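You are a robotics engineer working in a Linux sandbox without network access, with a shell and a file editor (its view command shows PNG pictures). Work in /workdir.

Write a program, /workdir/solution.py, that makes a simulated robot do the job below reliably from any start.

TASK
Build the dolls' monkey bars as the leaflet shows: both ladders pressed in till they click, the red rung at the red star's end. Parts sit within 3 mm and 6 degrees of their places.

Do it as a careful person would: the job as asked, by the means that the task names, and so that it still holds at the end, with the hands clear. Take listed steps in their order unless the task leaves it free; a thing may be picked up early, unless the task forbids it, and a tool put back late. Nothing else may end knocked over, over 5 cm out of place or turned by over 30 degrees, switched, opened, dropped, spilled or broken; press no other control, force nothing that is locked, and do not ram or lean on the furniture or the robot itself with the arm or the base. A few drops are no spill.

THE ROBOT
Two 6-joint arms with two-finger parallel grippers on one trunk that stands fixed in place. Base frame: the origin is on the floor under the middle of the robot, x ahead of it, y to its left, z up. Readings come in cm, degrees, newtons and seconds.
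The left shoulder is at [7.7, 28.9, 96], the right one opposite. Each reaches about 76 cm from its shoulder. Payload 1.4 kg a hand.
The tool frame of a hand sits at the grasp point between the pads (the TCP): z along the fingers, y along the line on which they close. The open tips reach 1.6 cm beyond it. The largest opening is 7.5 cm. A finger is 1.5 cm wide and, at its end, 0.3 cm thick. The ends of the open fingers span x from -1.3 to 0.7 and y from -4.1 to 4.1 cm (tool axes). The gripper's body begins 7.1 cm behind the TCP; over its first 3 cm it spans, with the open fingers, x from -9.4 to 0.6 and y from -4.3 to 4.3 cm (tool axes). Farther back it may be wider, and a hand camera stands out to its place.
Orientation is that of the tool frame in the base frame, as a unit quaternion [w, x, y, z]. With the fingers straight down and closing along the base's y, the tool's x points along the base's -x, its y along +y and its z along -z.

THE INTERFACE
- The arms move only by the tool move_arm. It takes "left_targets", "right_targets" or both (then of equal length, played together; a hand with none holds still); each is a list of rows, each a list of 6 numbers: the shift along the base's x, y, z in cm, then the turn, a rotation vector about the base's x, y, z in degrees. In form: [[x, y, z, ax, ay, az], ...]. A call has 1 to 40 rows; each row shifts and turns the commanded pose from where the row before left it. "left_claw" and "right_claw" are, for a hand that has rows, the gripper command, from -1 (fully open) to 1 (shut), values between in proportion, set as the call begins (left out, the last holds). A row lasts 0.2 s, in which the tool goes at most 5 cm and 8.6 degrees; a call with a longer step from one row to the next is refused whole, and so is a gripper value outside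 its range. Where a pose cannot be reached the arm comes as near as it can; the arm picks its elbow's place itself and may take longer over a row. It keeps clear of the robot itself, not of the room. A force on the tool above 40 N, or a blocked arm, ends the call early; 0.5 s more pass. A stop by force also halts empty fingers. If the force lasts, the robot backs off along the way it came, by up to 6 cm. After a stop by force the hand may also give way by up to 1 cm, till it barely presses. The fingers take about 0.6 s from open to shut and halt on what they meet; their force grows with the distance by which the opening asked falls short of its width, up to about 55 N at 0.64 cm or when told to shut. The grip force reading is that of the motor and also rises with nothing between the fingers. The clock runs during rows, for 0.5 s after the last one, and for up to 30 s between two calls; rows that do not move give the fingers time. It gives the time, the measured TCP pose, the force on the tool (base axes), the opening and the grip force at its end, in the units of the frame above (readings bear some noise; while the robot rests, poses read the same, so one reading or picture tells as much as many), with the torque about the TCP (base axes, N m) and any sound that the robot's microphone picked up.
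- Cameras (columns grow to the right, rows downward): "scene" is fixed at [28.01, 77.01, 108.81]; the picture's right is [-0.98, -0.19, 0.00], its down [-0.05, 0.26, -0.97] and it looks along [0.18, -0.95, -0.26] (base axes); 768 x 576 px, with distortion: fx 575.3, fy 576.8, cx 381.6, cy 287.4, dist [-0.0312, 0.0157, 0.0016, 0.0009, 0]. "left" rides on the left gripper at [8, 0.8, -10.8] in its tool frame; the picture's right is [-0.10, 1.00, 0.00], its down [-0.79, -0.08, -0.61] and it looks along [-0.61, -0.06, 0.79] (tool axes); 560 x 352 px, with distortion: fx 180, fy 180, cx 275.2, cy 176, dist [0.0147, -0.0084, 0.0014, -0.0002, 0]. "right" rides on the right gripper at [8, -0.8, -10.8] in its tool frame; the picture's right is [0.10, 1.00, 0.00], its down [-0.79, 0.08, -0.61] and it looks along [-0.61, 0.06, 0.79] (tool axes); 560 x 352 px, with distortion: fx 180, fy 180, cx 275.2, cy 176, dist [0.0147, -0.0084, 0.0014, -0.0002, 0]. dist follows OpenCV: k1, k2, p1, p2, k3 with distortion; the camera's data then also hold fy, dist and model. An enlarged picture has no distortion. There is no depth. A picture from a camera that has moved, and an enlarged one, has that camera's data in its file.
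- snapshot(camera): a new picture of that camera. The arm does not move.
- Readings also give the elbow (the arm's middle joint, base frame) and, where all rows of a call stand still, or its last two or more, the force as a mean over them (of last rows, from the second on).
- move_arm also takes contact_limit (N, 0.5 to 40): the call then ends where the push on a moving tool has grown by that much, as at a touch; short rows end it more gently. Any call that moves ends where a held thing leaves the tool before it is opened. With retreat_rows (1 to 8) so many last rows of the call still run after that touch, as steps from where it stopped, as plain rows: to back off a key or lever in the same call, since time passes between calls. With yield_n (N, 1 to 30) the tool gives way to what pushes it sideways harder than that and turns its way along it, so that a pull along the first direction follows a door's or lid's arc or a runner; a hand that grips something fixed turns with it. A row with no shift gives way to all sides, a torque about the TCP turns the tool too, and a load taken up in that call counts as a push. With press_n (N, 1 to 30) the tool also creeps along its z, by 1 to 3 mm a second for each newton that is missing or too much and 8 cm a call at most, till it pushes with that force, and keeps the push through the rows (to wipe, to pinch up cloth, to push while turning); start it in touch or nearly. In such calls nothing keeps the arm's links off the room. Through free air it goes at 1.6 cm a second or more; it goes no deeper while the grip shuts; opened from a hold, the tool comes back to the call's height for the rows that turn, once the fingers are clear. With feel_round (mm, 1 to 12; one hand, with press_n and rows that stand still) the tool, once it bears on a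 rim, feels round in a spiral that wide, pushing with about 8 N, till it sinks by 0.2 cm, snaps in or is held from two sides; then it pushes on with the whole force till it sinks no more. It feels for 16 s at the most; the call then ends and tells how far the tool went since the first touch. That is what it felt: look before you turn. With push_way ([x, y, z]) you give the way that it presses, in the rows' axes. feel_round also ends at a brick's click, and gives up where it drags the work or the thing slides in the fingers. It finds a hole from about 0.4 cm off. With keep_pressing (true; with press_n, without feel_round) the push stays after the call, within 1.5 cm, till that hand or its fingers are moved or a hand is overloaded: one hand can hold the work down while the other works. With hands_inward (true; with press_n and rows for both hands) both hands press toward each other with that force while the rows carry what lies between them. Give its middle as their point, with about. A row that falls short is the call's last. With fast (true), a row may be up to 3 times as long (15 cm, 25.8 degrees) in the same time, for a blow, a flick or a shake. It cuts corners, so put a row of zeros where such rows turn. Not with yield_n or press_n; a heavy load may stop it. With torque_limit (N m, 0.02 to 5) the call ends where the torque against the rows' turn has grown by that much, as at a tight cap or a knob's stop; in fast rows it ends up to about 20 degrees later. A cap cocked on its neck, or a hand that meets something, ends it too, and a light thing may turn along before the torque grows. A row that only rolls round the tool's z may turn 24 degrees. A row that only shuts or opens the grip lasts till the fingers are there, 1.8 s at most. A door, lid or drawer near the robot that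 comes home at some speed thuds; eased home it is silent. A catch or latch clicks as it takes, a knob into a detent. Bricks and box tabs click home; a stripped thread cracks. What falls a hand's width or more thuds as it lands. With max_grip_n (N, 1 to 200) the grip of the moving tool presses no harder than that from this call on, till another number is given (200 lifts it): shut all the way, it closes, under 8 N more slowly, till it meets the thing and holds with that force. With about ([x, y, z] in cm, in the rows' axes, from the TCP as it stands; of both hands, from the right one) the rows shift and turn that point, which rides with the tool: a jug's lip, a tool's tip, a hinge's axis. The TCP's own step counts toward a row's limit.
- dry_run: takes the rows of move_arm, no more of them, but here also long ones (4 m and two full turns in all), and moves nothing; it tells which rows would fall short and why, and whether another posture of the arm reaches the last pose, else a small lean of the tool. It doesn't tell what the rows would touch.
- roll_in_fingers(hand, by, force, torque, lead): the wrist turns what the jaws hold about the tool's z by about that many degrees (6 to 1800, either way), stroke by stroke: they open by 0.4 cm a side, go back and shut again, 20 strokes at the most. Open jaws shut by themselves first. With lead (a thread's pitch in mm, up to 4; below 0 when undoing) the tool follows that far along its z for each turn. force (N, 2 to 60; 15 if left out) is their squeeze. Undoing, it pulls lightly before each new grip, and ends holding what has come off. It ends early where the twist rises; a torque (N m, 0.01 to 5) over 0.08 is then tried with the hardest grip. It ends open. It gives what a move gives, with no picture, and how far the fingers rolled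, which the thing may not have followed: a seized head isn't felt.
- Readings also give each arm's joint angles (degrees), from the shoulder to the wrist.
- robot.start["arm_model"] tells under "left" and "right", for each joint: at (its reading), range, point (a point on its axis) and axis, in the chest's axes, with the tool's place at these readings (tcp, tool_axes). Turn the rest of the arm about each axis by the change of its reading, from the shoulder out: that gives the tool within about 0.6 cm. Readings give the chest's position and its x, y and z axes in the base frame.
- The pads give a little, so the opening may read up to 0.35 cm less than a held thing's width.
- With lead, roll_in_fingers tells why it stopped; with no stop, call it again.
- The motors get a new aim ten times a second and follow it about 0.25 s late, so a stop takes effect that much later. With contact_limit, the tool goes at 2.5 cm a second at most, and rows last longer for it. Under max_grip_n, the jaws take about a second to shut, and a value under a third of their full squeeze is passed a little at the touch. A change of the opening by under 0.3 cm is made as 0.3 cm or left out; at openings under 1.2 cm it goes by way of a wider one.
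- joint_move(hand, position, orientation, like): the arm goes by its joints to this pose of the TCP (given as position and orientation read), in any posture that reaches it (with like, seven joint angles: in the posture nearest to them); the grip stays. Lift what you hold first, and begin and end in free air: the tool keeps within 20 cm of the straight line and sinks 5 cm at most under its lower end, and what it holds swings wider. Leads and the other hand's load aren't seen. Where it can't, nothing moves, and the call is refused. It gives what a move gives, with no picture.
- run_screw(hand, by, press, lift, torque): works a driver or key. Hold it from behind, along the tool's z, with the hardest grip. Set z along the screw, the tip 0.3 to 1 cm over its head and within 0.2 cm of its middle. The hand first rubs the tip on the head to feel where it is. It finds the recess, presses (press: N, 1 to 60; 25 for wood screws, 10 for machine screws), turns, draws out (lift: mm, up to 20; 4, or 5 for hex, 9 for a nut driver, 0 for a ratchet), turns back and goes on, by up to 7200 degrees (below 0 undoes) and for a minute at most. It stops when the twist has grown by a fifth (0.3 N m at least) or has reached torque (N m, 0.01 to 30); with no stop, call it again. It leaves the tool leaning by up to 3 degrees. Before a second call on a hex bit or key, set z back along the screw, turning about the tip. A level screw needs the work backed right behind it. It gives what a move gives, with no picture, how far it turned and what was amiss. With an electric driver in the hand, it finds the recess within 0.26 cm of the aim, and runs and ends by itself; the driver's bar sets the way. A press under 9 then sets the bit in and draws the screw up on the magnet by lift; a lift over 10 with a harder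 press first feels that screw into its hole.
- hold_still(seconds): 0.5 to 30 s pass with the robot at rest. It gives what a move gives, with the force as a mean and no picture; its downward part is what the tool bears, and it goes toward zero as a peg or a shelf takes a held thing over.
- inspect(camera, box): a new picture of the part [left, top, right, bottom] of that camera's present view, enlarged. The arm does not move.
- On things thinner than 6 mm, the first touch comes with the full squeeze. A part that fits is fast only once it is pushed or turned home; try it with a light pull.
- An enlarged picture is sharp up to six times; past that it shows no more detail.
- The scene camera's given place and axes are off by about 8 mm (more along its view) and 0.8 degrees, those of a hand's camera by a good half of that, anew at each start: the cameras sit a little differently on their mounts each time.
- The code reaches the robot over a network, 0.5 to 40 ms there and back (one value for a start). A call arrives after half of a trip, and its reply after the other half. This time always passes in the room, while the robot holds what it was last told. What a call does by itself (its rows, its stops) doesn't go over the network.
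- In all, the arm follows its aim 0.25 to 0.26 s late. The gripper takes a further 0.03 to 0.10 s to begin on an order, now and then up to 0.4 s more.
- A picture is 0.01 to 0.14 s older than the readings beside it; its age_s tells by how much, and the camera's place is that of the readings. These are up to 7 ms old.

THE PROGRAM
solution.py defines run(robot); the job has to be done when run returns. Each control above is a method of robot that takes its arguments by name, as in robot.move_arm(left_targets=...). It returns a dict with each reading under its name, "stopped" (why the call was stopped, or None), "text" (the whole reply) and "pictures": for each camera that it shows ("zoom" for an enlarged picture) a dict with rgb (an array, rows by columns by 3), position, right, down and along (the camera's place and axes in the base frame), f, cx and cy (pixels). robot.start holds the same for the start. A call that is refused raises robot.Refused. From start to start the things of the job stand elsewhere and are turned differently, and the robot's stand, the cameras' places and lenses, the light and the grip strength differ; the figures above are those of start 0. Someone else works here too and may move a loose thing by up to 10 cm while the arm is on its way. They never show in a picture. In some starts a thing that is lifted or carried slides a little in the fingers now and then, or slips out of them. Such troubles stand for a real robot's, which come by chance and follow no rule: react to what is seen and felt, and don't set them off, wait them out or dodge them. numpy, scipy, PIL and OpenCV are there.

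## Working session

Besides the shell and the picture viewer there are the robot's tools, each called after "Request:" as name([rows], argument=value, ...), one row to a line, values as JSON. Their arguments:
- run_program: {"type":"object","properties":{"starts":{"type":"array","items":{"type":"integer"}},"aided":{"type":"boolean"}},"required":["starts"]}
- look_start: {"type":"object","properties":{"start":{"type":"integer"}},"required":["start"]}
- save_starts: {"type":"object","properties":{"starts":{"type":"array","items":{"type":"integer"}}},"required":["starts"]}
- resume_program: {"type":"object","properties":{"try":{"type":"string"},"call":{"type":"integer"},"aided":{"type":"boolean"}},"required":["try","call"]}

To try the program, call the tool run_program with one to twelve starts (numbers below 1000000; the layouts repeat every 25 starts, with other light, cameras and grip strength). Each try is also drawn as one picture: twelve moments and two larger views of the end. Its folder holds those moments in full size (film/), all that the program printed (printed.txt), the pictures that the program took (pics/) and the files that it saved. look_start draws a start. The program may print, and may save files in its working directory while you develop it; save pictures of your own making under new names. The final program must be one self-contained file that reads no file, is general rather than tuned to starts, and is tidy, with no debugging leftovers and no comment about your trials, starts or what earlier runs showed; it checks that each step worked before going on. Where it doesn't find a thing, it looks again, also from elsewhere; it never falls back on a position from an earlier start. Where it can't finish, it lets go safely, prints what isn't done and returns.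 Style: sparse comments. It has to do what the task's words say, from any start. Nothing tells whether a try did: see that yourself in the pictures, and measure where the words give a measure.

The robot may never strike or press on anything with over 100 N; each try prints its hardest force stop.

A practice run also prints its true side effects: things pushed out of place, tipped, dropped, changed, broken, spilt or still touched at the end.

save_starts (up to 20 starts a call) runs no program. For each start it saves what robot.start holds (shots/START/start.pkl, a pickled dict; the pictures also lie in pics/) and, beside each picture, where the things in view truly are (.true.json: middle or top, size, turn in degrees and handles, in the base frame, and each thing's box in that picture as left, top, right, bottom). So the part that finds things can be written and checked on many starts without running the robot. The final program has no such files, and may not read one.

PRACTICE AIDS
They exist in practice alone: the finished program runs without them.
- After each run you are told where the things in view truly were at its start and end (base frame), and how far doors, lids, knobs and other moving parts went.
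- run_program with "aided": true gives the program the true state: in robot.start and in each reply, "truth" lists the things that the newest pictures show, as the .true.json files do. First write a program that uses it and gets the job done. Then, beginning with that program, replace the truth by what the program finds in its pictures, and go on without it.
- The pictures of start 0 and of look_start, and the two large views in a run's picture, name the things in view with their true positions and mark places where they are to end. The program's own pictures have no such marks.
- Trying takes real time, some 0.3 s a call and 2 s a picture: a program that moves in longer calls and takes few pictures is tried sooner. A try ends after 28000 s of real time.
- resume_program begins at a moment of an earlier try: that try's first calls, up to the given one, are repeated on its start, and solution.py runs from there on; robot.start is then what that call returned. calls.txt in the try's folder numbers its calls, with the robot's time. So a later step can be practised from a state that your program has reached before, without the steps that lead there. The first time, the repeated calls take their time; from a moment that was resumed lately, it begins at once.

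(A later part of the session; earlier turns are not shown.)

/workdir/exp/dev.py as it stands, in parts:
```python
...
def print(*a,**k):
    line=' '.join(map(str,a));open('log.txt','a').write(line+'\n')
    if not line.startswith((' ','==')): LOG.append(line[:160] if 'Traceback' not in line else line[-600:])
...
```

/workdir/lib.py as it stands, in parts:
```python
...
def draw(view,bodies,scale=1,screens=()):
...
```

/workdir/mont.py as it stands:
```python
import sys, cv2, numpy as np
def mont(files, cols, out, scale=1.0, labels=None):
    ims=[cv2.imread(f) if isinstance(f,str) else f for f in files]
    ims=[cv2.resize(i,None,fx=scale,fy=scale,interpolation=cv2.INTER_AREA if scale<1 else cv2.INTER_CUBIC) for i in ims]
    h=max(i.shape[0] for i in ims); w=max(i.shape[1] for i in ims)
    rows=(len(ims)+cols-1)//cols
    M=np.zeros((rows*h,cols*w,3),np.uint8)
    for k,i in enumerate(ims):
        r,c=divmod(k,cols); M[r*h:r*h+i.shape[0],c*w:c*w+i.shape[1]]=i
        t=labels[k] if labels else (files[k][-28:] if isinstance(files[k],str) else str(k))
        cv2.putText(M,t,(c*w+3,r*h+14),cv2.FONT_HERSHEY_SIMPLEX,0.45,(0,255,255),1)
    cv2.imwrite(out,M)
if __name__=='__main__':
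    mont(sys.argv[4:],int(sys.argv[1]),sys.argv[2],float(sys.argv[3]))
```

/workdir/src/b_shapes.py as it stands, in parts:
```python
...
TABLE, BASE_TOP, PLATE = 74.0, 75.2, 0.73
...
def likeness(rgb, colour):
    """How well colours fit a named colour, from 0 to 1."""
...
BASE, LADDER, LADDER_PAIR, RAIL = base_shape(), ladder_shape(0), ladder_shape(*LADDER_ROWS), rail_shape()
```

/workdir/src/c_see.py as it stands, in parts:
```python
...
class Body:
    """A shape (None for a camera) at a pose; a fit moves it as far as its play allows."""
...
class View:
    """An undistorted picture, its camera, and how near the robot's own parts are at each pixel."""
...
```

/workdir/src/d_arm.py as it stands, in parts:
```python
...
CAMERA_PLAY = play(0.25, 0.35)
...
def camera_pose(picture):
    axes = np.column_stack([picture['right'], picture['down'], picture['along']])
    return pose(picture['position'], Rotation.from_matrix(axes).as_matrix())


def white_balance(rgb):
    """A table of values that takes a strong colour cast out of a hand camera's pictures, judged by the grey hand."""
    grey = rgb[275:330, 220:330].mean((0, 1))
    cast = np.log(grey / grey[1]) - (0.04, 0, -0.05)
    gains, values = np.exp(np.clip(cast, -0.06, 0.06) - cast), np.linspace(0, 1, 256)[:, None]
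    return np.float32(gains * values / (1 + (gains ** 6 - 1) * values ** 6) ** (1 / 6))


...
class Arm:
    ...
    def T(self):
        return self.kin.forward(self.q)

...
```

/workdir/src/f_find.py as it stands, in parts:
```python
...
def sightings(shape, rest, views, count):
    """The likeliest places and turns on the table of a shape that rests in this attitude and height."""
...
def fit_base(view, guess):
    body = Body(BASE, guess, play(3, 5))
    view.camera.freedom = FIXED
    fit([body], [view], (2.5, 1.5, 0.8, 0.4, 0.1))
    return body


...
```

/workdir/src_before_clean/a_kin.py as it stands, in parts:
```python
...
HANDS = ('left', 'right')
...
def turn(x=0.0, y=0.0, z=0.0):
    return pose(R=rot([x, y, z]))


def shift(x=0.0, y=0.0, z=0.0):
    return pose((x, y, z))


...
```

View /workdir/v/a.png

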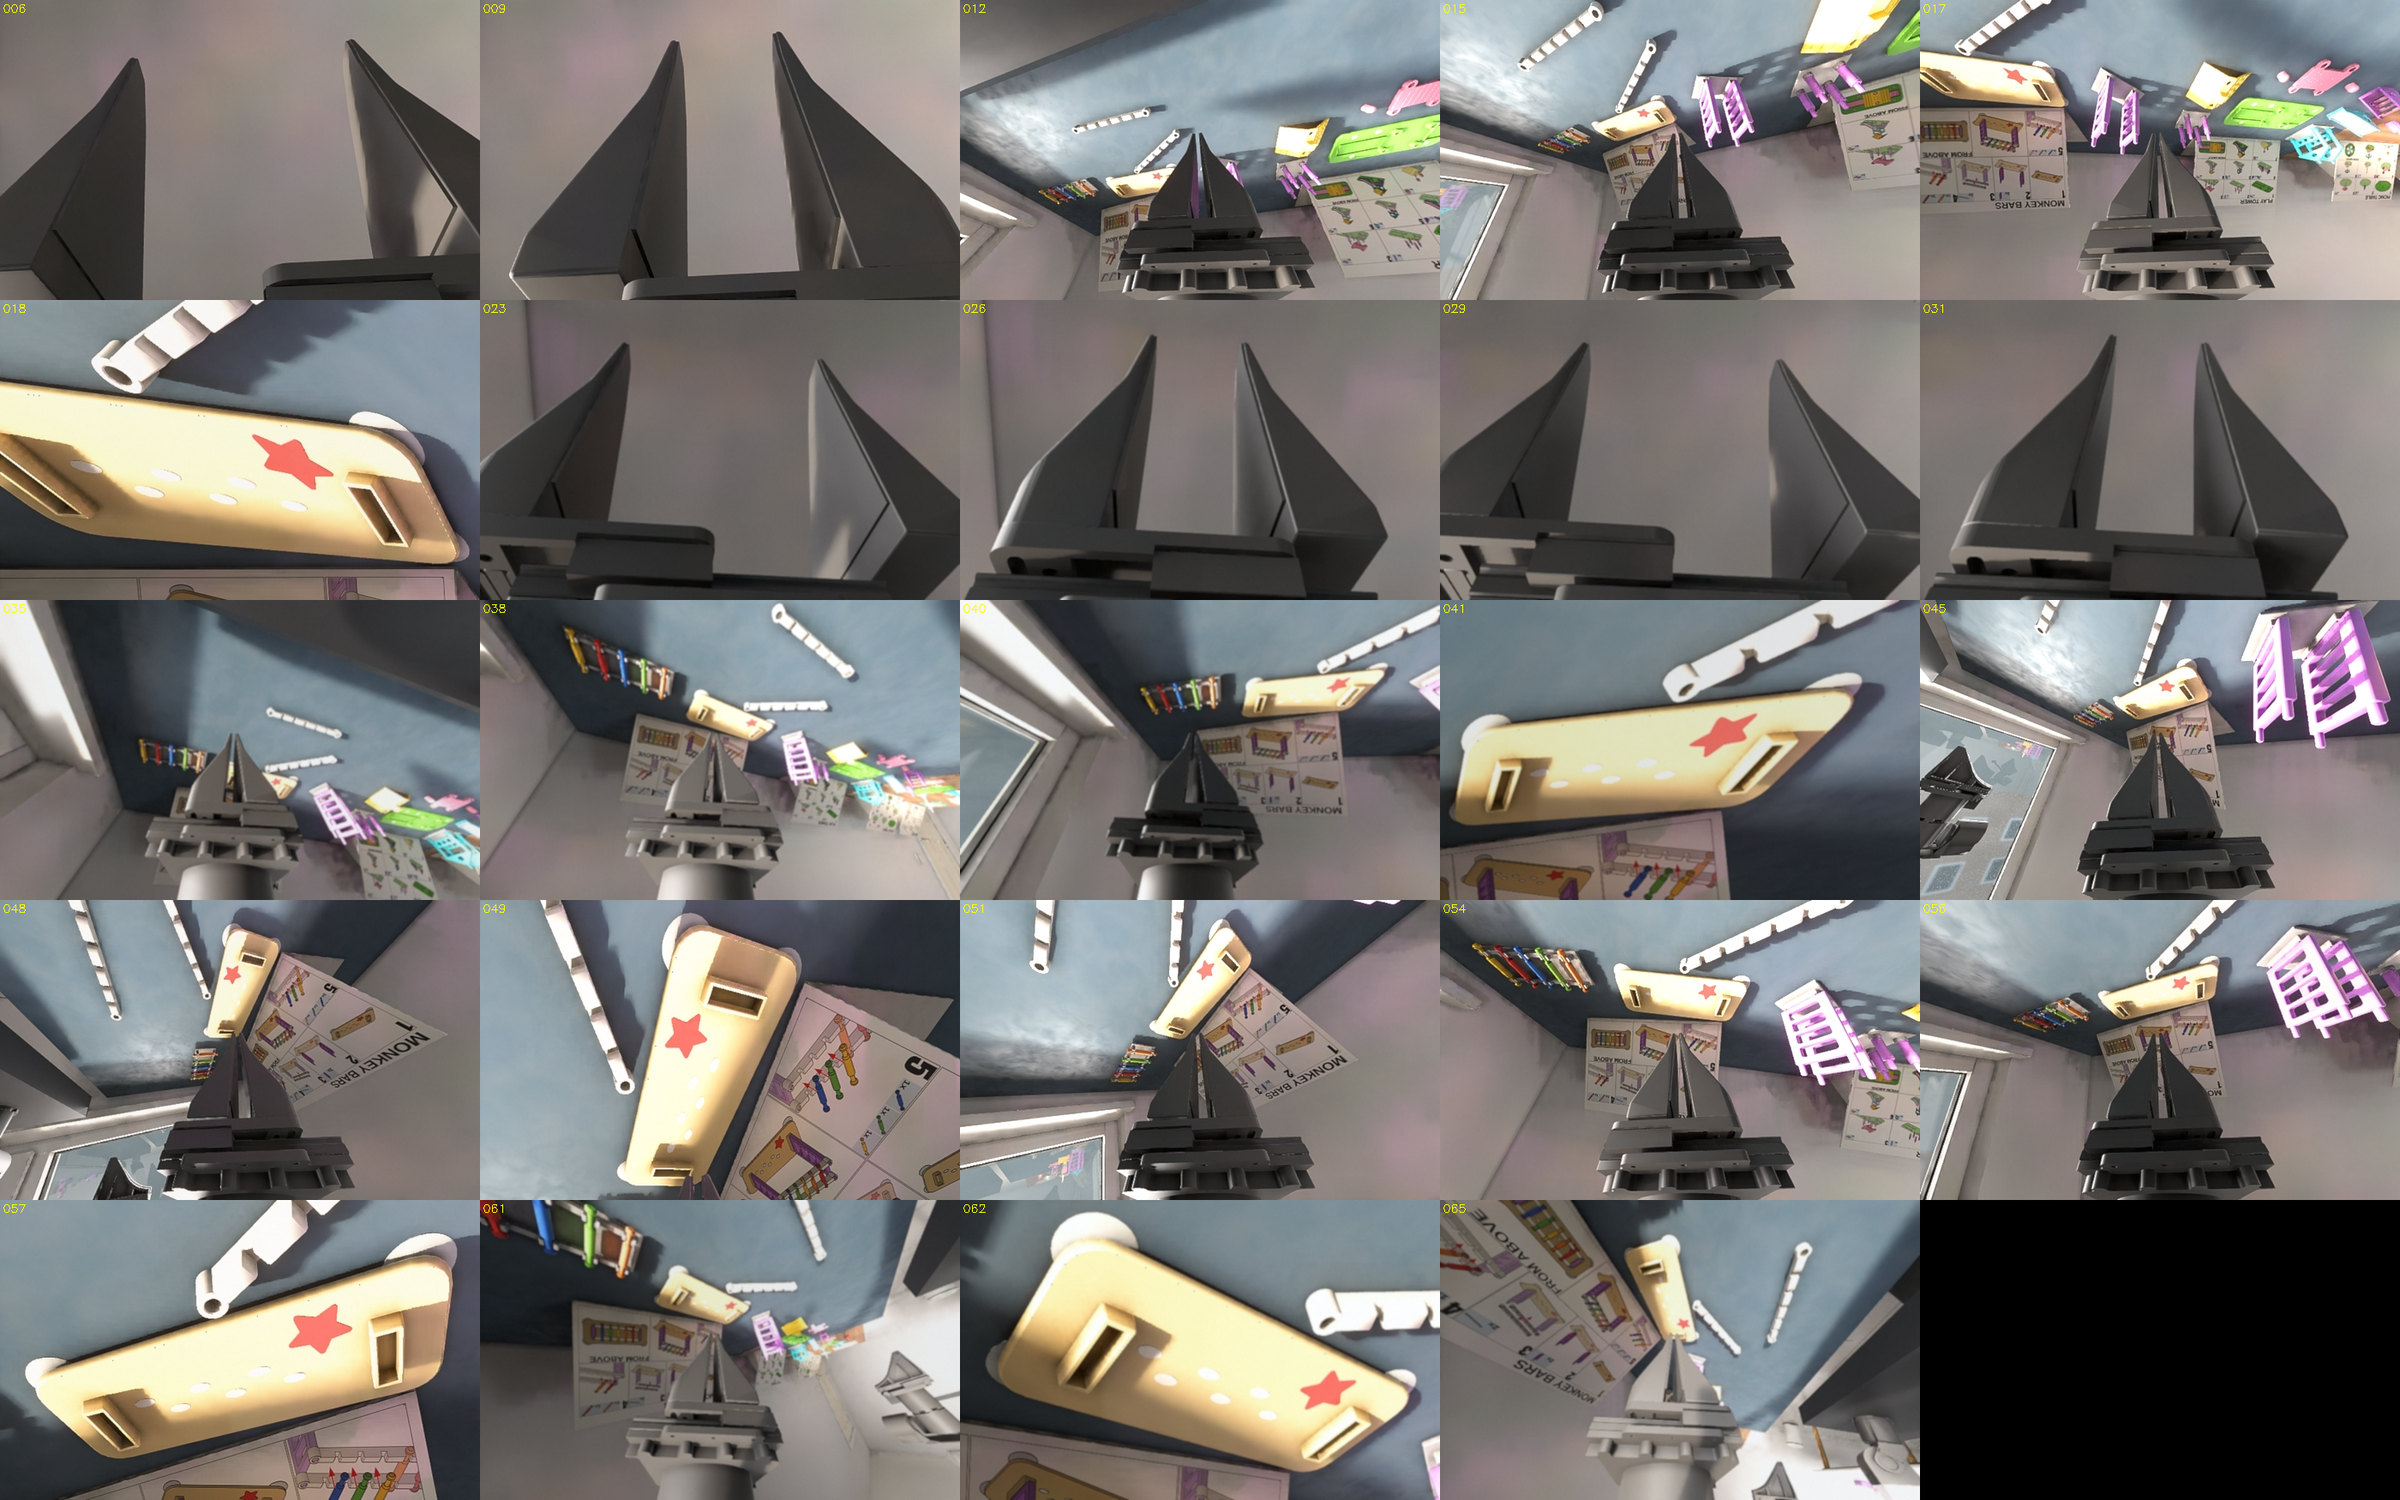

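```bash
cd /workdir; cat runs/032_start83/pics/045_zoom.json; cat > t83.py <<'E'
from lib import *
import json
def loadpic(run,name,hand=None):
    j=json.load(open(f'runs/{run}/pics/{name}.json'));j['rgb']=cv2.imread(f'runs/{run}/pics/{name}.png')[...,::-1].copy()
    return j
if __name__=='__main__':
  run='032_start83'
  tones={h:white_balance(loadpic(run,'000_'+h)['rgb']) for h in HANDS}
  print({h:t[128] for h,t in tones.items()})
  ims=[];L=[]
  for n,h in [(15,'left'),(17,'left'),(45,'left'),(48,'left'),(51,'left'),(54,'left'),(56,'left'),(38,'right'),(40,'right'),(61,'right'),(65,'right')]:
    p=loadpic(run,f'{n:03d}_zoom');v=View(p,Body(None,camera_pose(p),CAMERA_PLAY),tones[h])
    rest=shift(z=BASE_TOP)
    found=[fit_base(v,spot@turn(z=half)@rest) for spot in sightings(BASE,rest,[v],2) for half in (0,180)]
    print(n,[(b.T[:3,3].round(1).tolist(),round(b.share,2),b.count) for b in found])
    b=max(found,key=lambda b:b.count);ims.append(draw(v,[b],1.5));L.append(str(n))
  mont(ims,3,'v/a.png',labels=L)
E
python3 t83.py
```

```text
{"position": [33.08, 22.35, 101.07], "right": [0.6383, 0.7353, -0.2279], "down": [0.3755, -0.039, 0.926], "along": [0.672, -0.6766, -0.301], "f": 164.2, "cx": 271.7, "cy": 177.3, "age_s": 0.093}{'left': array([0.5, 0.5, 0.5], dtype=float32), 'right': array([0.5, 0.5, 0.5], dtype=float32)}
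15 [([54.2, -4.3, 75.2], np.float64(0.51), 54), ([54.2, -4.3, 75.2], np.float64(0.53), 54), ([74.6, -30.5, 74.7], np.float64(0.28), 15), ([74.8, -30.5, 75.1], np.float64(0.4), 21)]
17 [([54.5, -4.8, 75.4], np.float64(0.61), 113), ([54.6, -4.9, 75.4], np.float64(0.66), 118), ([70.6, -19.6, 75.1], np.float64(0.37), 54), ([70.5, -19.4, 75.1], np.float64(0.4), 57)]
45 [([54.8, -4.1, 75.1], np.float64(0.5), 65), ([54.7, -4.1, 75.2], np.float64(0.51), 64), ([71.4, -28.5, 75.7], np.float64(0.39), 23), ([72.0, -29.0, 76.0], np.float64(0.39), 22)]
48 [([56.0, -3.7, 75.4], np.float64(0.73), 113), ([56.0, -3.7, 75.4], np.float64(0.69), 104), ([73.2, -17.6, 75.0], np.float64(0.37), 33), ([72.7, -17.5, 75.4], np.float64(0.3), 26)]
51 [([78.1, -8.5, 75.1], np.float64(0.37), 32), ([78.0, -8.7, 75.2], np.float64(0.32), 28), ([55.2, -3.8, 75.5], np.float64(0.56), 92), ([55.2, -3.8, 75.5], np.float64(0.6), 96)]
54 [([78.0, -8.7, 75.0], np.float64(0.35), 29), ([77.9, -8.8, 74.9], np.float64(0.37), 30), ([55.0, -4.5, 75.3], np.float64(0.55), 93), ([55.0, -4.5, 75.3], np.float64(0.55), 91)]
56 [([54.9, -4.2, 74.9], np.float64(0.67), 98), ([54.9, -4.2, 74.9], np.float64(0.65), 92), ([69.8, -18.5, 75.3], np.float64(0.49), 46), ([68.8, -17.4, 75.9], np.float64(0.49), 45)]
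38 [([56.9, -4.3, 75.9], np.float64(0.65), 68), ([56.9, -4.3, 75.9], np.float64(0.55), 58), ([75.7, -20.3, 75.1], np.float64(0.34), 31), ([75.3, -19.9, 75.2], np.float64(0.38), 34)]
40 [([57.2, -4.9, 75.9], np.float64(0.7), 120), ([57.2, -4.9, 75.9], np.float64(0.58), 96), ([69.4, -8.7, 74.6], np.float64(0.3), 30), ([69.3, -8.5, 74.5], np.float64(0.23), 24)]
61 [([57.1, -4.6, 75.9], np.float64(0.76), 90), ([57.1, -4.6, 75.9], np.float64(0.58), 69), ([50.8, 42.9, 77.2], np.float64(0.29), 18), ([51.1, 42.8, 76.2], np.float64(0.1), 6)]
65 [([57.1, -4.3, 75.6], np.float64(0.67), 97), ([57.1, -4.3, 75.5], np.float64(0.53), 77), ([73.0, -15.0, 74.8], np.float64(0.47), 75), ([72.5, -14.9, 75.3], np.float64(0.43), 70)]
```

View /workdir/v/a.png

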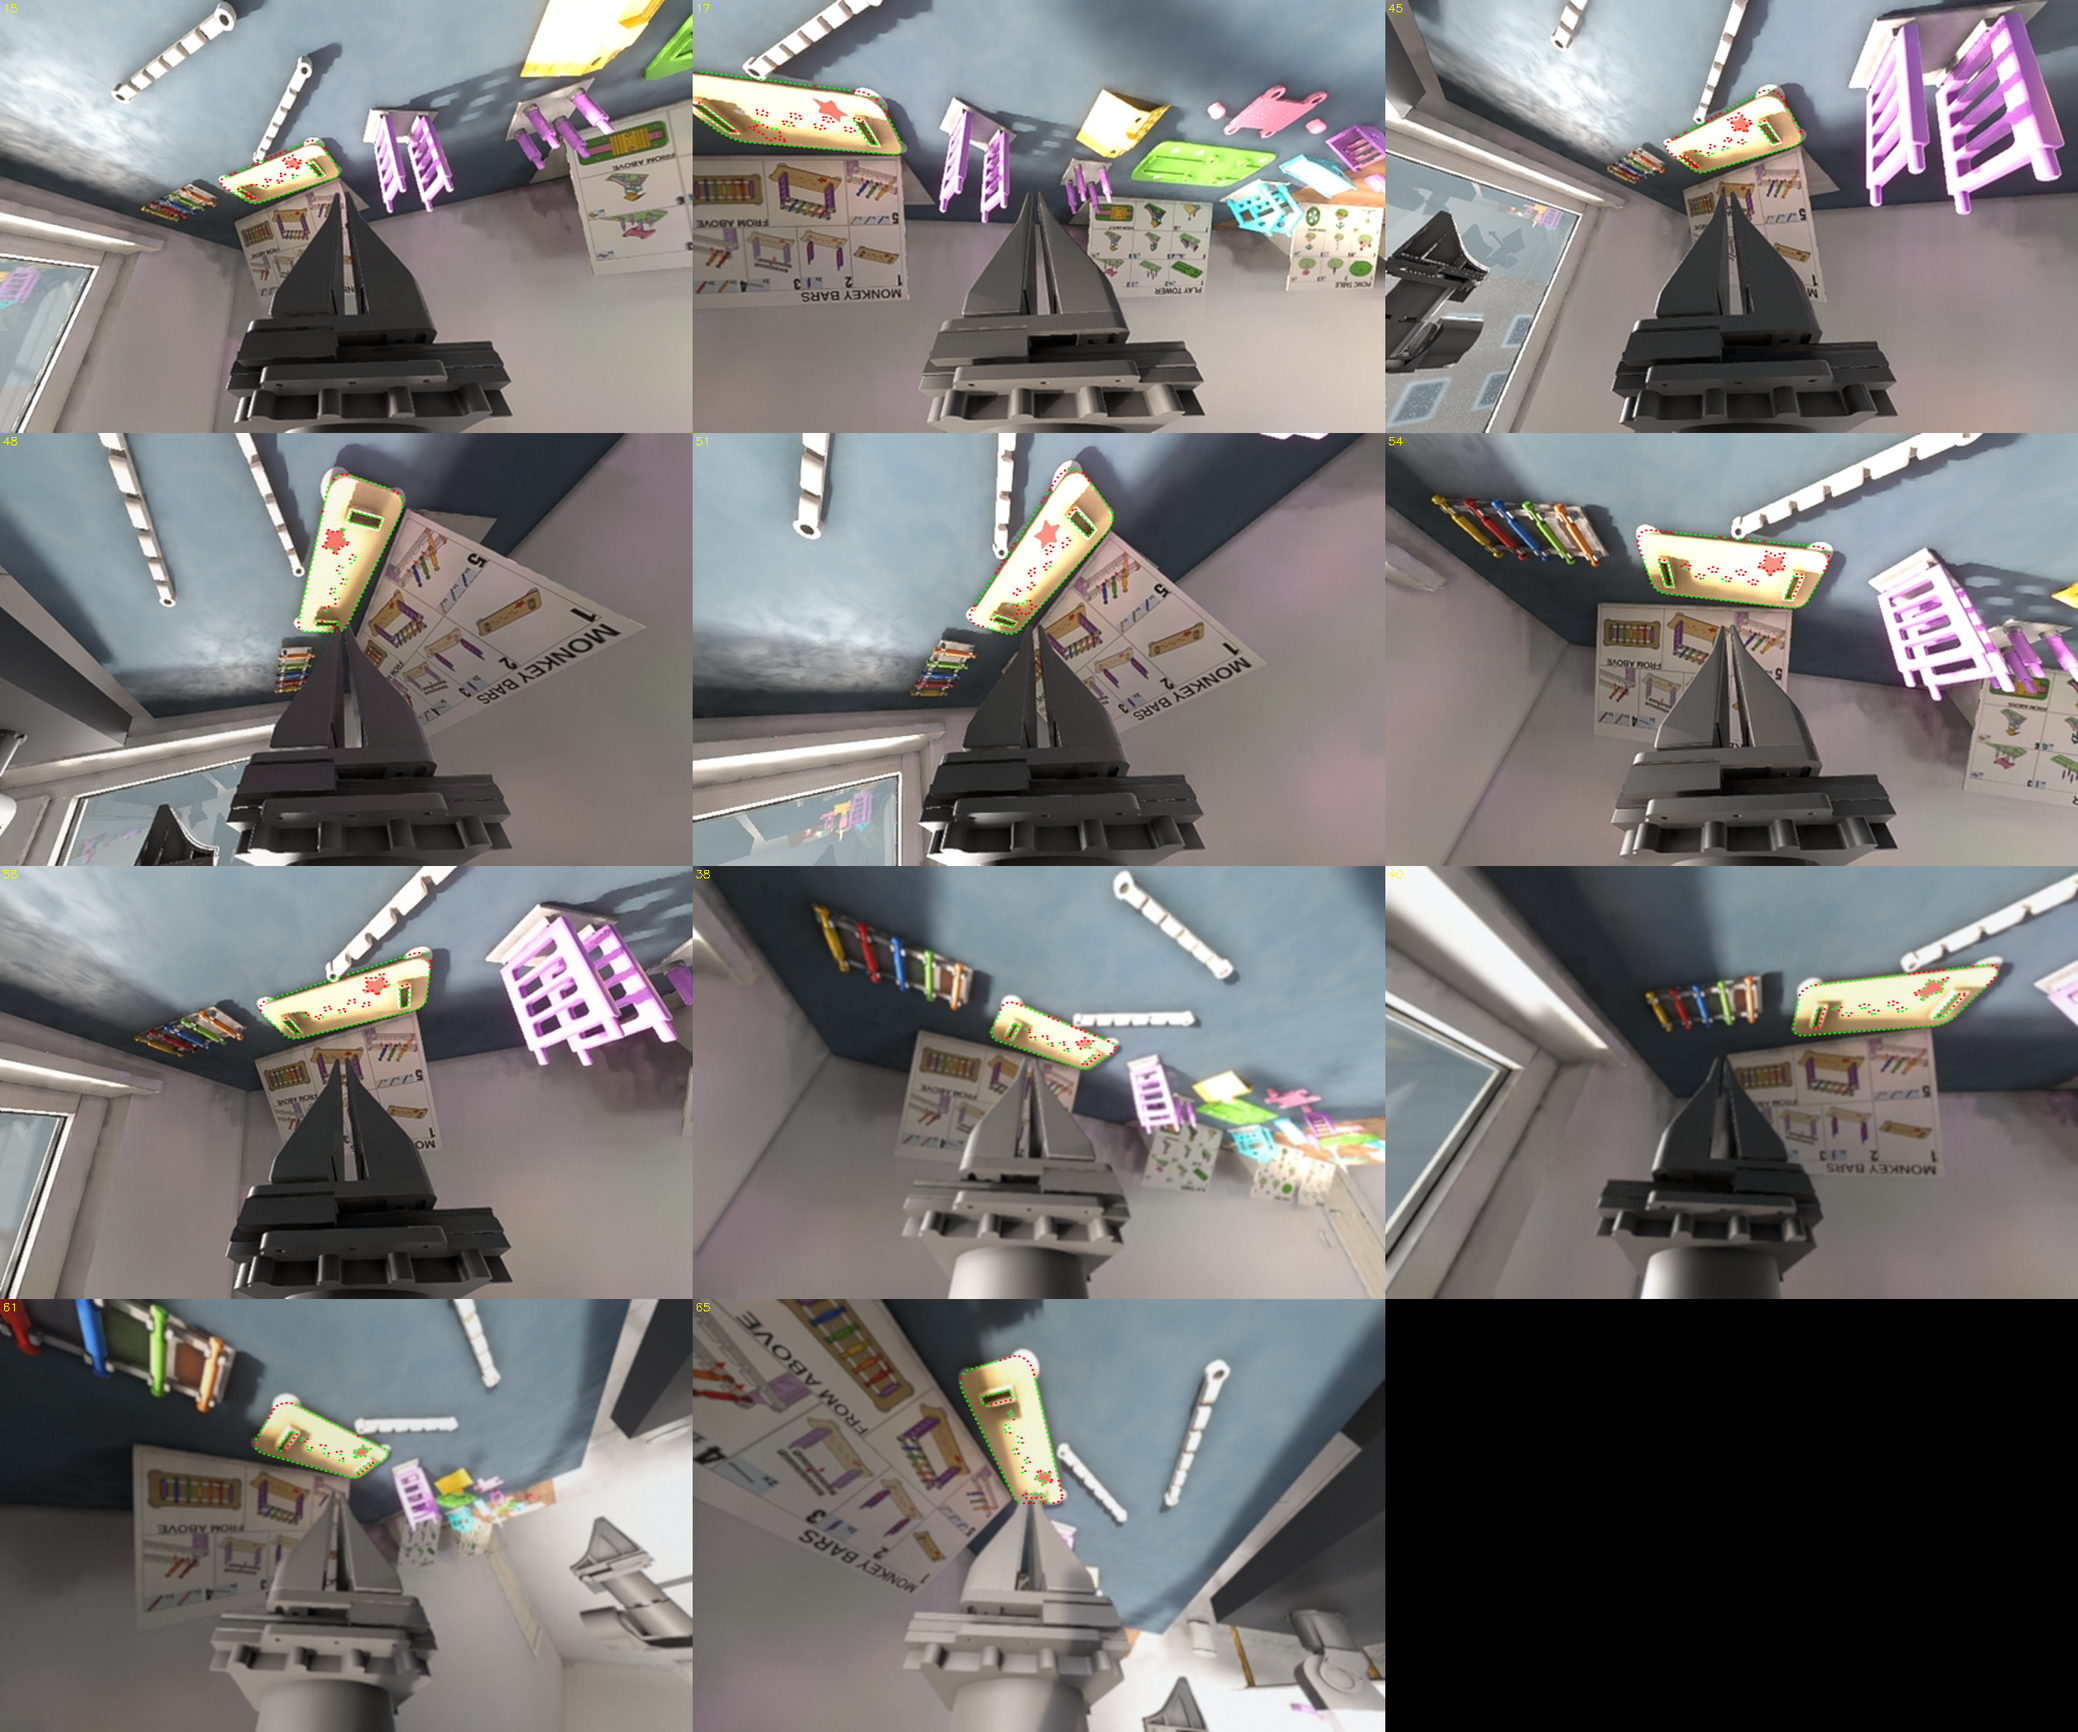

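```bash
cd /workdir; cat > t84.py <<'E'
from t83 import *
run='032_start83'
for n,pts in [(45,[(480,60),(500,80),(520,60),(440,80),(455,60),(530,110),(290,105),(300,110),(275,110),(312,98)]),(54,[(420,130),(440,130),(425,110),(470,150),(450,175),(280,100),(250,100),(294,106),(300,100)]),(38,[(365,160),(372,175),(380,150),(280,140),(270,128)])]:
    p=loadpic(run,f'{n:03d}_zoom')['rgb']
    print(n,[tuple(int(x) for x in p[y,x]) for x,y in pts])
ims=[]
for n in (45,54,56,38):
    p=loadpic(run,f'{n:03d}_zoom')['rgb'];x=p/255.
    ims+=[p[...,::-1].copy(),np.dstack([(likeness(x,'purple')*255).astype('u1')]*3),np.dstack([(likeness(x,'tan')*255).astype('u1')]*3)]
mont(ims,3,'v/a.png')
E
python3 t84.py; cat src/j_job.py src/g_parts.py
```

```text
45 [(213, 159, 211), (211, 155, 209), (150, 92, 161), (128, 129, 147), (220, 169, 205), (198, 117, 195), (231, 139, 123), (253, 254, 236), (255, 255, 248), (160, 121, 80)]
54 [(182, 130, 167), (255, 253, 255), (255, 255, 254), (255, 237, 255), (89, 58, 88), (254, 255, 245), (255, 255, 239), (254, 254, 247), (255, 255, 250)]
38 [(255, 254, 253), (210, 146, 215), (149, 163, 176), (255, 243, 189), (175, 148, 101)]


# ---------------------------------------------------------------- the job

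FLEX, NEAR, LEAD_IN, LOCKED = 0.08, 0.3, 0.35, 0.05
PUSHES = (2, 3.5, 5.5, 8, 11, 14, 17, 20, 22.5, 25, 27)
FINGERTIPS = np.array([[0, -1, 1], [0, 1, 1]])
TRIES = 8


class Job:
    def __init__(self, robot):
        self.rig = Rig(robot)
        self.world = World(self.rig)
        self.setbacks = collections.Counter()

    def build(self):
        world = self.world
        while True:
            place = next((place for place in world.places if place.part is None), None)
            if self.setbacks[place] >= TRIES:
                return
            try:
                if not world.places:
                    world.survey()
                elif place:
                    self.advance(place)
                elif self.inspect():
                    return
            except Setback as setback:
                print(f'{place.name if place else "looking"}: {setback}')
                self.setbacks[place] += 1
                self.back_off()

    def advance(self, place):
        """Makes the next transfer toward filling a place."""
        world, holding = self.world, [arm for arm in self.rig.arms if arm.load]
        if not holding and len(world.known()) < len(world.parts):
            world.find()
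        if place.part:
            return
        transfer = self.go_on(holding[0], place) if holding else self.choose(place)
        if transfer is None:
            doubtful = [] if holding else world.loose(place.name)
            world.passed_over = [part.middle() for part in doubtful if int(self.setbacks[place]) % 2]
            for part in doubtful:
                world.lose(part)
            raise Setback('no way was found to bring it there')
        if not holding:
            self.pick(transfer)
        if transfer.place:
            self.mount(transfer)
        else:
            self.setbacks[place] += 0.5
            self.set_down(transfer)

    def go_on(self, arm, place):
        """A transfer for a part that is still in the hand: every other time it is set down to be taken anew."""
        world, part, grasp = self.world, arm.load, copy.copy(arm.grasp)
        world.look(arm, part, [apply(arm.T @ arm.hold, part.shape.corners)])
        grasp.T, part.T = inv(arm.hold), arm.T @ arm.hold
        ways, own = [(0, arm, grasp)], next(step for step in world.places if step.name == part.name and not step.part)
        direct = deliver(part, ways, place.pose(), world.obstacles([part]), place) if own is place else None
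        if direct and (int(self.setbacks[place]) % 2 or place.entered_by(part)):
            return direct
        detours = (stopover(world, part, ways, own, drop=drop) for drop in ((0,) if direct else (0, 1.5, 3)))
        return next(filter(None, detours), direct)

    def choose(self, place):
        """The next transfer, or None. A rail behind the base is fetched before the build shuts it in."""
        world = self.world
        lodged = [part for part in world.loose(place.name) if world.lodged(part)]
        for rail in world.loose('rail') if (self.setbacks[place] < 3 or place.name == 'rail') and not lodged else ():
            if rail.T[0, 3] > world.base.T[0, 3]:
                ahead = [(step.pose(), LADDER.bounds) for step in world.places[:2] if not step.part]
                transfer = plan(world, rail, place if place.name == 'rail' else world.places[2], ahead)
                if transfer and transfer.place in (None, place):
                    return transfer
        return cheapest(plan(world, part, place) for part in lodged or world.loose(place.name))

    def sight(self, arm, part, grasp, again):
        """Looks at a loose part; returns the tool pose that takes it."""
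        expected = part.T
        found = self.world.look(arm, part, [apply(part.T, part.shape.corners)], self.world.lodged(part), again)
        if not found or np.abs(part.misfit(expected)).max() > 1.5:
            self.world.lose(part)
            raise Setback(f'the {part.name} is no longer where it was')
        return arm.drift @ grasp.turned(part.T) @ grasp.T

    def approach(self, arm, part, grasp):
        """Looks at a part from a distance and aslant, then brings the open fingers before it."""
        world, tool, room = self.world, grasp.turned(part.T) @ grasp.T, self.world.room(arm)
        pivot = pose(part.middle())
        outposts = [arm.posture(pivot @ turn(z=by) @ inv(pivot) @ grasp.clear(tool, 7)) for by in part.slants]
        outpost = next((q for q in outposts if q is not None and room(q) > 0.5), None)
        if outpost is not None:
            world.move(arm, outpost)
            tool = self.sight(arm, part, grasp, False)
        world.move(arm, arm.posture(grasp.clear(tool, HOVER)))
        arm.grasp = grasp
        arm.line(grasp.clear(self.sight(arm, part, grasp, outpost is not None)))

    def pick(self, transfer):
        world, (_, part, arm, grasp, _, _, place) = self.world, transfer
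        arm.grip(grasp.opening)
        self.approach(arm, part, grasp)
        for _ in range(3):
            tool = self.sight(arm, part, grasp, True)
            arm.settle(grasp.clear(tool), FINGERTIPS, (0.08, 0.15, 1.0))
            lag = arm.lag.copy()
            arm.line(tool)
            if apply(inv(tool) @ arm.T, FINGERTIPS)[:, 2].min() > 0.5:
                break
            arm.lag = lag
            arm.line(grasp.clear(tool))
        else:
            raise Setback(f'the fingers did not get around the {part.name}')
        arm.settle(tool, FINGERTIPS, (0.12, 0.12, 1.5), 3)
        arm.grip(0)
        if abs(arm.opening - grasp.width + 0.12) > 0.35:
            raise Setback(f'the fingers missed the {part.name}')
        arm.load, arm.hold, start = part, inv(arm.T) @ tool @ inv(grasp.T), arm.T
        if place and place.entered_by(part):
            return
        for height in (1.2, LIFT):
            arm.line(raised(start, height))
        world.lifted(part)
        if not world.look(arm, part, [apply(arm.T @ arm.hold, part.shape.corners)]) and arm.empty():
            raise Setback(f'the {part.name} did not come along')

    def aim(self, transfer):
        """Looks at the held part and its place with both cameras; returns the tool pose that seats it."""
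        _, part, arm, _, _, twin, place = transfer
        goal = place.pose()
        whole = np.vstack([apply(T, part.shape.corners) for T in (goal, arm.T @ arm.hold)])
        if not self.world.look(arm, part, [apply(goal, points) for points in part.details] + [whole], True):
            raise Setback(f'the held {part.name} was not seen')
        return arm.drift @ place.pose() @ twin @ inv(arm.hold)

    def line_up(self, transfer, tool, bias):
        """Brings the held part to just above its place; returns the tool pose that seats it."""
        part, arm = transfer.part, transfer.arm
        for _ in range(5):
            above, keys = moved(tool, bias + part.entry * EZ), apply(arm.hold, part.keys)
            off = apply(arm.T, keys) - apply(above, keys)
            close = off[:, 2].max() < 1.6 and np.abs(off[:, :2]).max() < 0.7
            there = -0.2 < off[:, 2].min() and off[:, 2].max() < NEAR + 0.3 and np.abs(off[:, :2]).max() < 0.25
            if not there:
                arm.line(raised(above, NEAR if close else 1.0))
            if close:
                arm.settle(raised(above, NEAR), keys, (part.leeway, 0.15, 1.0))
            if there:
                return tool
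            tool = self.aim(transfer)
        raise Setback(f'the {part.name} could not be lined up')

    def lower(self, part, arm, tool):
        """Lowers the held part toward this tool pose till it is there or rests on something."""
        lag = arm.lag.copy()
        for height in np.linspace(part.entry, 0, round(part.entry / 0.6) + 1)[1:]:
            arm.line(raised(tool, height))
            if arm.T[2, 3] - tool[2, 3] > max(height + 1.1, part.entry - 0.3):
                break
        arm.lag = lag

    def press(self, part, arm, tool, aside):
        """Pushes ever harder till the part is home. On the lead-in the push stays light and leans toward the middle."""
        point, force, on_rim = apply(arm.hold, part.keys.mean(0)), 0, aside.any()
        for harder in PUSHES:
            height = arm.T[2, 3] - tool[2, 3] + FLEX * force
            on_rim &= height > part.entry - 0.45
            most = (8 if on_rim else PUSHES[-1]) if arm.grasp.firm else part.force * (not on_rim)
            if (self.rig.clicked if part.clicks else height < 0.2) or harder > most:
                break
            force = harder
            try:
                arm.push(tool, point, -force * (EZ + 0.6 * on_rim * unit(aside)))
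            except Setback:
                break
        if force:
            arm.push(tool, point, np.zeros(3))

    def insert(self, transfer):
        """Brings the held part home, lifting it and aiming anew where it has caught on the rim."""
        _, part, arm, _, _, _, place = transfer
        short = -part.short * unit((arm.T[:3, 3] - arm.kin.root[:3, 3]) * [1, 1, 0])
        tool, bias, self.rig.clicked = self.aim(transfer), np.zeros(3), False
        for attempt in range(6):
            aside = np.zeros(3)
            if not place.entered_by(part):
                tool = self.line_up(transfer, tool, short + bias)
                self.lower(part, arm, moved(tool, short + bias))
            if arm.T[2, 3] - tool[2, 3] > part.entry - 0.45:
                tool = self.aim(transfer)
                aside = part.misfit(place.pose())[:2].mean(0) * [1, 1, 0] * (not place.entered_by(part))
            if np.linalg.norm(aside) < LEAD_IN:
                self.press(part, arm, tool, aside)
            if part.clicks and self.rig.clicked:
                return
            tool = self.aim(transfer)
            height = part.misfit(place.pose())[:, 2].max()
            if (self.rig.clicked or attempt > 1 and height < LOCKED) if arm.grasp.firm else height < SEATED:
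                return
            arm.line(raised(tool, part.entry + NEAR))
            tool, bias = self.aim(transfer), np.clip(bias - 0.6 * aside, -0.12, 0.12)
        raise Setback(f'the {part.name} would not go in')

    def mount(self, transfer):
        world, (_, part, arm, grasp, _, twin, place) = self.world, transfer
        tool = place.pose() @ twin @ inv(arm.hold)
        if not place.entered_by(part):
            world.move(arm, arm.posture(raised(tool, part.entry + HOVER)))
        ends = np.vstack([apply(place.pose(), part.keys + [0, 0, part.entry + up]) for up in (0.2, 1.5)])
        world.watch(arm, ends, [arm.q, arm.posture(tool), arm.posture(grasp.clear(tool, HOVER))])
        self.insert(transfer)
        if part.clicks and (grasp.firm or self.rig.clicked):
            part.T = part.matched(place.pose())
            place.take(part)
        self.release(arm, grasp.sidestep)
        if not place.part and not self.check(arm, part, place):
            raise Setback(f'the {part.name} is not home yet')

    def release(self, arm, sidestep=None):
        grasp, tool, arm.load = arm.grasp, arm.T, None
        arm.grip(grasp.opening)
        if sidestep is not None:
            tool = tool @ pose(sidestep)
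            arm.line(tool)
        arm.line(grasp.clear(tool))
        arm.line(grasp.clear(tool, HOVER))
        arm.grasp = None

    def check(self, arm, part, place):
        """Looks whether a part sits in a place, and notes it."""
        found = self.world.look(arm, part, [apply(part.T, part.shape.corners)], True)
        seated = found and place.seats(part)
        part.place = place.part = None
        if seated:
            place.take(part)
        if not found:
            self.world.lose(part)
        return seated

    def set_down(self, transfer):
        world, (_, part, arm, _, goal, twin, _) = self.world, transfer
        world.move(arm, arm.posture(raised(goal @ twin @ inv(arm.hold), LIFT)))
        world.look(arm, part, [apply(arm.T @ arm.hold, part.shape.corners)])
        tool = goal @ twin @ inv(arm.hold)
        arm.line(raised(tool, 0.6))
        arm.settle(raised(tool, 0.6), apply(arm.hold, part.keys), (0.4, 0.15, 1.0), 3)
        arm.line(tool)
        part.T = arm.T @ arm.hold
        self.release(arm)
        if not world.look(arm, part, [apply(part.T, part.shape.corners)]) or part.T[2, 2] < 0.95:
            world.lose(part)

    def back_off(self):
        """After a setback: lifts what is still held, or takes an empty hand off the part."""
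        for arm in self.rig.arms:
            try:
                if arm.load and arm.empty():
                    arm.load.T = arm.T @ arm.hold
                    self.world.lifted(arm.load)
                    self.world.lose(arm.load)
                    arm.load = arm.grasp = None
                if arm.load:
                    arm.line(raised(arm.T, arm.load.entry + 1))
                elif arm.grasp:
                    self.release(arm)
            except Setback:
                arm.grasp = arm.grasp if arm.load else None

    def inspect(self):
        """Checks the finished build from both sides."""
        world = self.world
        world.face_build()
        if all([self.check(self.rig.arms[0], place.part, place) for place in world.places if place.supports]):
            return True
        raise Setback('a part has left its place')

    def let_go(self, arm):
        """Sets down what a hand still holds."""
        transfer = self.go_on(arm, None)
        if transfer:
            self.set_down(transfer)

    def finish(self):
        for arm in self.rig.arms:
            try:
                if arm.load:
                    self.let_go(arm)
                self.world.park(arm)
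            except Setback as setback:
                print(f'the {arm.hand} arm is not parked: {setback}')
        missing = [place.name for place in self.world.places if place.part is None]
        if not self.world.places:
            print('Not done: nothing was built.')
        elif missing:
            print(f'Not done: {", ".join(missing)}.')
        else:
            print('Done.')


def run(robot):
    job = Job(robot)
    try:
        job.build()
    finally:
        job.finish()


# ---------------------------------------------------------------- the parts, their places and how to hold them

TIP_CORNER, SEATED = np.array([0.6, 0, 1.55]), 0.28
HALF_TURNS = (np.eye(4), turn(z=180))
CUBE = np.array(list(itertools.product((-1, 1), repeat=3)))


class Grasp:
    """A tool pose in a part's frame, the way (tool axes) off the part, the width held and the opening around it.

    Fingers that might drag a mounted part up with them first leave it by a sidestep. With a skew they come down
    aslant, and turn the part by that many degrees as they close. Only a firm grasp may press a part in.
    """

    def __init__(self, T, away, width, opening, cost=0.0, sidestep=None, skew=0, firm=False):
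        self.T, self.away, self.sidestep, self.skew, self.firm = T, np.asarray(away), sidestep, skew, firm
        self.width, self.cost = width, cost + abs(skew) / 15
        self.opening = (opening + width * math.sin(math.radians(abs(skew)))) / math.cos(math.radians(skew))

    def turned(self, T):
        """The pose in which the closing fingers leave a part that lies at pose T."""
        return moved(T, np.r_[np.zeros(5), self.skew])

    def clear(self, tool, more=0.0):
        return tool @ pose(self.away + unit(self.away) * more)


def pinch(frame, lean, depth, top, *jaws, snug=False, skew=0):
    """Grasp that closes along a frame's y, the fingertips at this depth under its origin; top is the part's."""
    R = reaching((0, 0, 0), 0, lean)[:3, :3]
    corner = np.array([0.55 * math.sin(math.radians(lean)) - 0.6 * math.cos(math.radians(lean)), 0, -depth])
    return Grasp(frame @ pose(corner - R @ TIP_CORNER, R), R[2] * (depth + top + 0.45), *jaws,
                 sidestep=R.T @ (-1.8, 0, 0.2) if snug else None, skew=skew)


def along(p, x):
    """Pose with this x and its z as nearly up as can be."""
    y = unit(np.cross(EZ, x))
    return pose(p, np.column_stack([x, y, np.cross(x, y)]))


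def nearest(poses, T):
    return min(poses, key=lambda other: apart(other, T)[1])


class Part(Body):
    """A part of the kit: T is None while it is lost, and place is set while it sits in the build.

    Each kind gives: rests, groups of attitudes in which it may lie; keys, the points that go in first; entry, how far
    they go in; leeway, how well they have to be lined up; short, by how much to aim short of the place, since the hand
    drifts outward as it bears down; force, the push that lets it slide in; twins, the poses that serve alike in its
    place; turns, the axes about which a turn shows; slants, from where to sight it; details, what to enlarge.
    """
    twins, turns, details, slants, short, clicks = HALF_TURNS, np.eye(3), (), (0,), 0.0, False

    def __init__(self, name, shape):
        super().__init__(shape, None)
        self.name, self.place, self.hue = name, None, None

    def middle(self):
        return apply(self.T, self.shape.middle)

    def matched(self, T):
        """The one of the poses alike to T that is turned as the part is."""
        return nearest([T @ half for half in HALF_TURNS], self.T)

    def misfit(self, T):
        """How far the part's keys and middle are from where they would be at pose T."""
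        points = np.vstack([self.keys, self.shape.middle])
        return apply(self.T, points) - apply(self.matched(T), points)


class Ladder(Part):
    flat = shift(z=TABLE + 0.6) @ turn(x=90) @ shift(z=-PEG_TOP / 2)
    rests = [[shift(z=TABLE + 0.7), shift(z=TABLE)], [flat, turn(z=180) @ flat]]
    balls = np.array([(x, 0, z, 1.1, 0.3) for x in (-2.7, 0, 2.7) for z in np.linspace(1.1, 15, 8)])
    keys, details = np.array([[-2.4, 0, 0], [2.4, 0, 0]]), [CUBE * (3, 1.2, 1.5) + (0, 0, 1.5)]
    entry, leeway, short, force, slants, clicks = 1.0, 0.05, 0.16, 6, (-25, 25, -15, 15, 0), True

    def grasps(self, T):
        if T[2, 2] > 0.7:
            for half, z, lean in itertools.product(HALF_TURNS, BARS[2:], (55, 62, 70, 77)):
                tool = half @ reaching((-0.8, 0, z + 0.1), 0, lean)
                yield Grasp(tool, (0, 0, -5.6), 1.2, 3.4, abs(lean - 70) / 40 + (z - BARS[2]) / 10, firm=True)
            return
        face = turn(x=-90 * np.sign(T[2, 1]))
        for half, lean, z in itertools.product(HALF_TURNS, (0, 15, 30, 40, 48), BARS[2:4]):
            yield pinch(shift(z=z) @ face @ half, lean, 0.4, 0.6, 0.7, 2.2)
            for x in (-3, 3) if lean < 20 else ():
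                yield pinch(shift(x, 0, z + 1.4) @ face @ turn(z=90) @ half, lean, 0.4, 0.6, 1.3, 3.0, 0.5)

    def stopovers(self, grasp):
        """Attitudes to let go in on the table, each with the one it comes to rest in."""
        rests = self.rests[0][1:] if grasp.firm else self.rests[1] + [T @ turn(z=180) for T in self.rests[1]]
        return [(raised(rest, 0.05), rest) for rest in rests]


class Rail(Part):
    rests = [[shift(z=TABLE + RAIL_HALF) @ turn(x=roll) for roll in (0, 180, 90, -90)]]
    balls = np.array([(x, 0, 0, 0.9, 0.3) for x in np.linspace(-SPAN, SPAN, 13)])
    keys, details = np.array([[-SPAN, 0, -RAIL_HALF], [SPAN, 0, -RAIL_HALF]]), [CUBE * 2.5 + (x, 0, 1) for x in (-SPAN, SPAN)]
    entry, leeway, short, force = PEG_TOP - SHOULDER, 0.07, 0.1, 6

    @staticmethod
    def roll(T):
        return 90 * round(math.degrees(math.atan2(T[2, 1], T[2, 2])) / 90)

    def grasps(self, T):
        roll = self.roll(T)
        for half, lean, x in itertools.product(HALF_TURNS, (0, 15, 28, 36, 40, 44, 48, 51), (-5.1, -1.7, 1.7, 5.1)):
            frame, cost = shift(x) @ turn(x=-roll) @ half, abs(x) / 8
            if roll == 0 and lean > 20:
                yield pinch(frame @ turn(z=90), lean, -NOTCH_FLOOR - 0.1, RAIL_HALF, 2.6, 2.97, cost, snug=True)
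            yield pinch(frame, lean, 0.5, RAIL_HALF, *((1.8, 2.8) if roll % 180 else (1.2, 2.4)), cost + 0.3)

    def stopovers(self, grasp):
        """A rail that lies wrong is let go aslant, so that it tips over by a quarter turn."""
        roll, upright = self.roll(self.T), self.rests[0][0]
        tipped = [(raised(upright @ turn(x=roll + 55 * way), 1.0), upright @ turn(x=roll + 90 * way))
                  for way in (-1, 1) if abs((roll + 90 * way + 180) % 360 - 180) < abs(roll)]
        return tipped + [(raised(upright @ turn(x=roll), 0.15), upright @ turn(x=roll))]


class Rung(Part):
    rests = [[shift(z=TABLE + 1.6), shift(z=TABLE + 0.61), shift(z=BASE_TOP + 0.61)]]
    twins = [half @ turn(x=spin) for half in HALF_TURNS for spin in (0, -12, 12, -24, 24, -34, 34)]
    balls = np.array([(x, 0, 0, 0.61, 0.3) for x in np.linspace(-3.9, 3.9, 7)])
    keys, turns = np.array([[-PEG_X, 0, 0], [PEG_X, 0, 0]]), (EY, EZ)
    entry, leeway, force = RAIL_HALF - NOTCH_FLOOR, 0.1, 3

    def grasps(self, T):
        for half, lean in itertools.product(HALF_TURNS, (0, 15, 28, 36, 42, 47, 51)):
            frame = inv(T) @ along(T[:3, 3], T[:3, 0]) @ half
            yield pinch(frame, lean, 0.6, 0.61, 1.2, 2.5)
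            for skew in (0, -20, 20, -38, 38, -52, 52):
                yield pinch(frame, lean, 0.42, 0.61, 1.2, 2.5, 0.5, skew=skew)

    def matched(self, T):
        T = nearest([T @ half for half in HALF_TURNS], along(self.T[:3, 3], self.T[:3, 0]))
        return T @ turn(x=rotvec(inv(T) @ self.T)[0])

    def stopovers(self, grasp):
        return [(raised(self.rests[0][1], 0.1), self.rests[0][1])]


class Place:
    """A place in the build, given in the base's frame, with the places that carry it."""

    def __init__(self, name, base, local, supports=()):
        self.name, self.base, self.local, self.supports, self.part = name, base, local, supports, None

    def pose(self):
        """Where a part belongs here, as its supports stand."""
        if not self.supports or not all(place.part for place in self.supports):
            return self.base.T @ self.local
        a, b = (apply(nearest([place.part.T @ half for half in HALF_TURNS], self.base.T @ place.local),
                      apply(inv(place.local), self.local[:3, 3]) * [1, 0, 1]) for place in self.supports)
        return along((a + b) / 2, unit(b - a))

    def entered_by(self, part):
        off = part.misfit(self.pose())
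        return off[:, 2].max() < part.entry - 0.4 and np.abs(off[:, :2]).max() < 0.4

    def seats(self, part):
        """Whether a look shows the part to be home; of one that clicks, a look cannot tell."""
        off = np.linalg.norm(part.misfit(self.pose()), axis=1).max()
        return part.name == self.name and not part.clicks and off < SEATED

    def take(self, part):
        part.place, self.part = self, part


def places_on(base):
    """The leaflet's steps in order."""
    ladders = [Place('ladder', base, shift(0, y, SEAT)) for y in (-SPAN, SPAN)]
    height = SEAT + SHOULDER + RAIL_HALF
    rails = [Place('rail', base, shift(x, 0, height) @ turn(z=90), ladders) for x in (PEG_X, -PEG_X)]
    rungs = [Place(f'{colour} rung', base, shift(0, (2 - k) * NOTCH_PITCH, height + NOTCH_FLOOR + NECK), rails[::-1])
             for k, colour in enumerate(RUNG_HUES)]
    return ladders + rails + rungs
```

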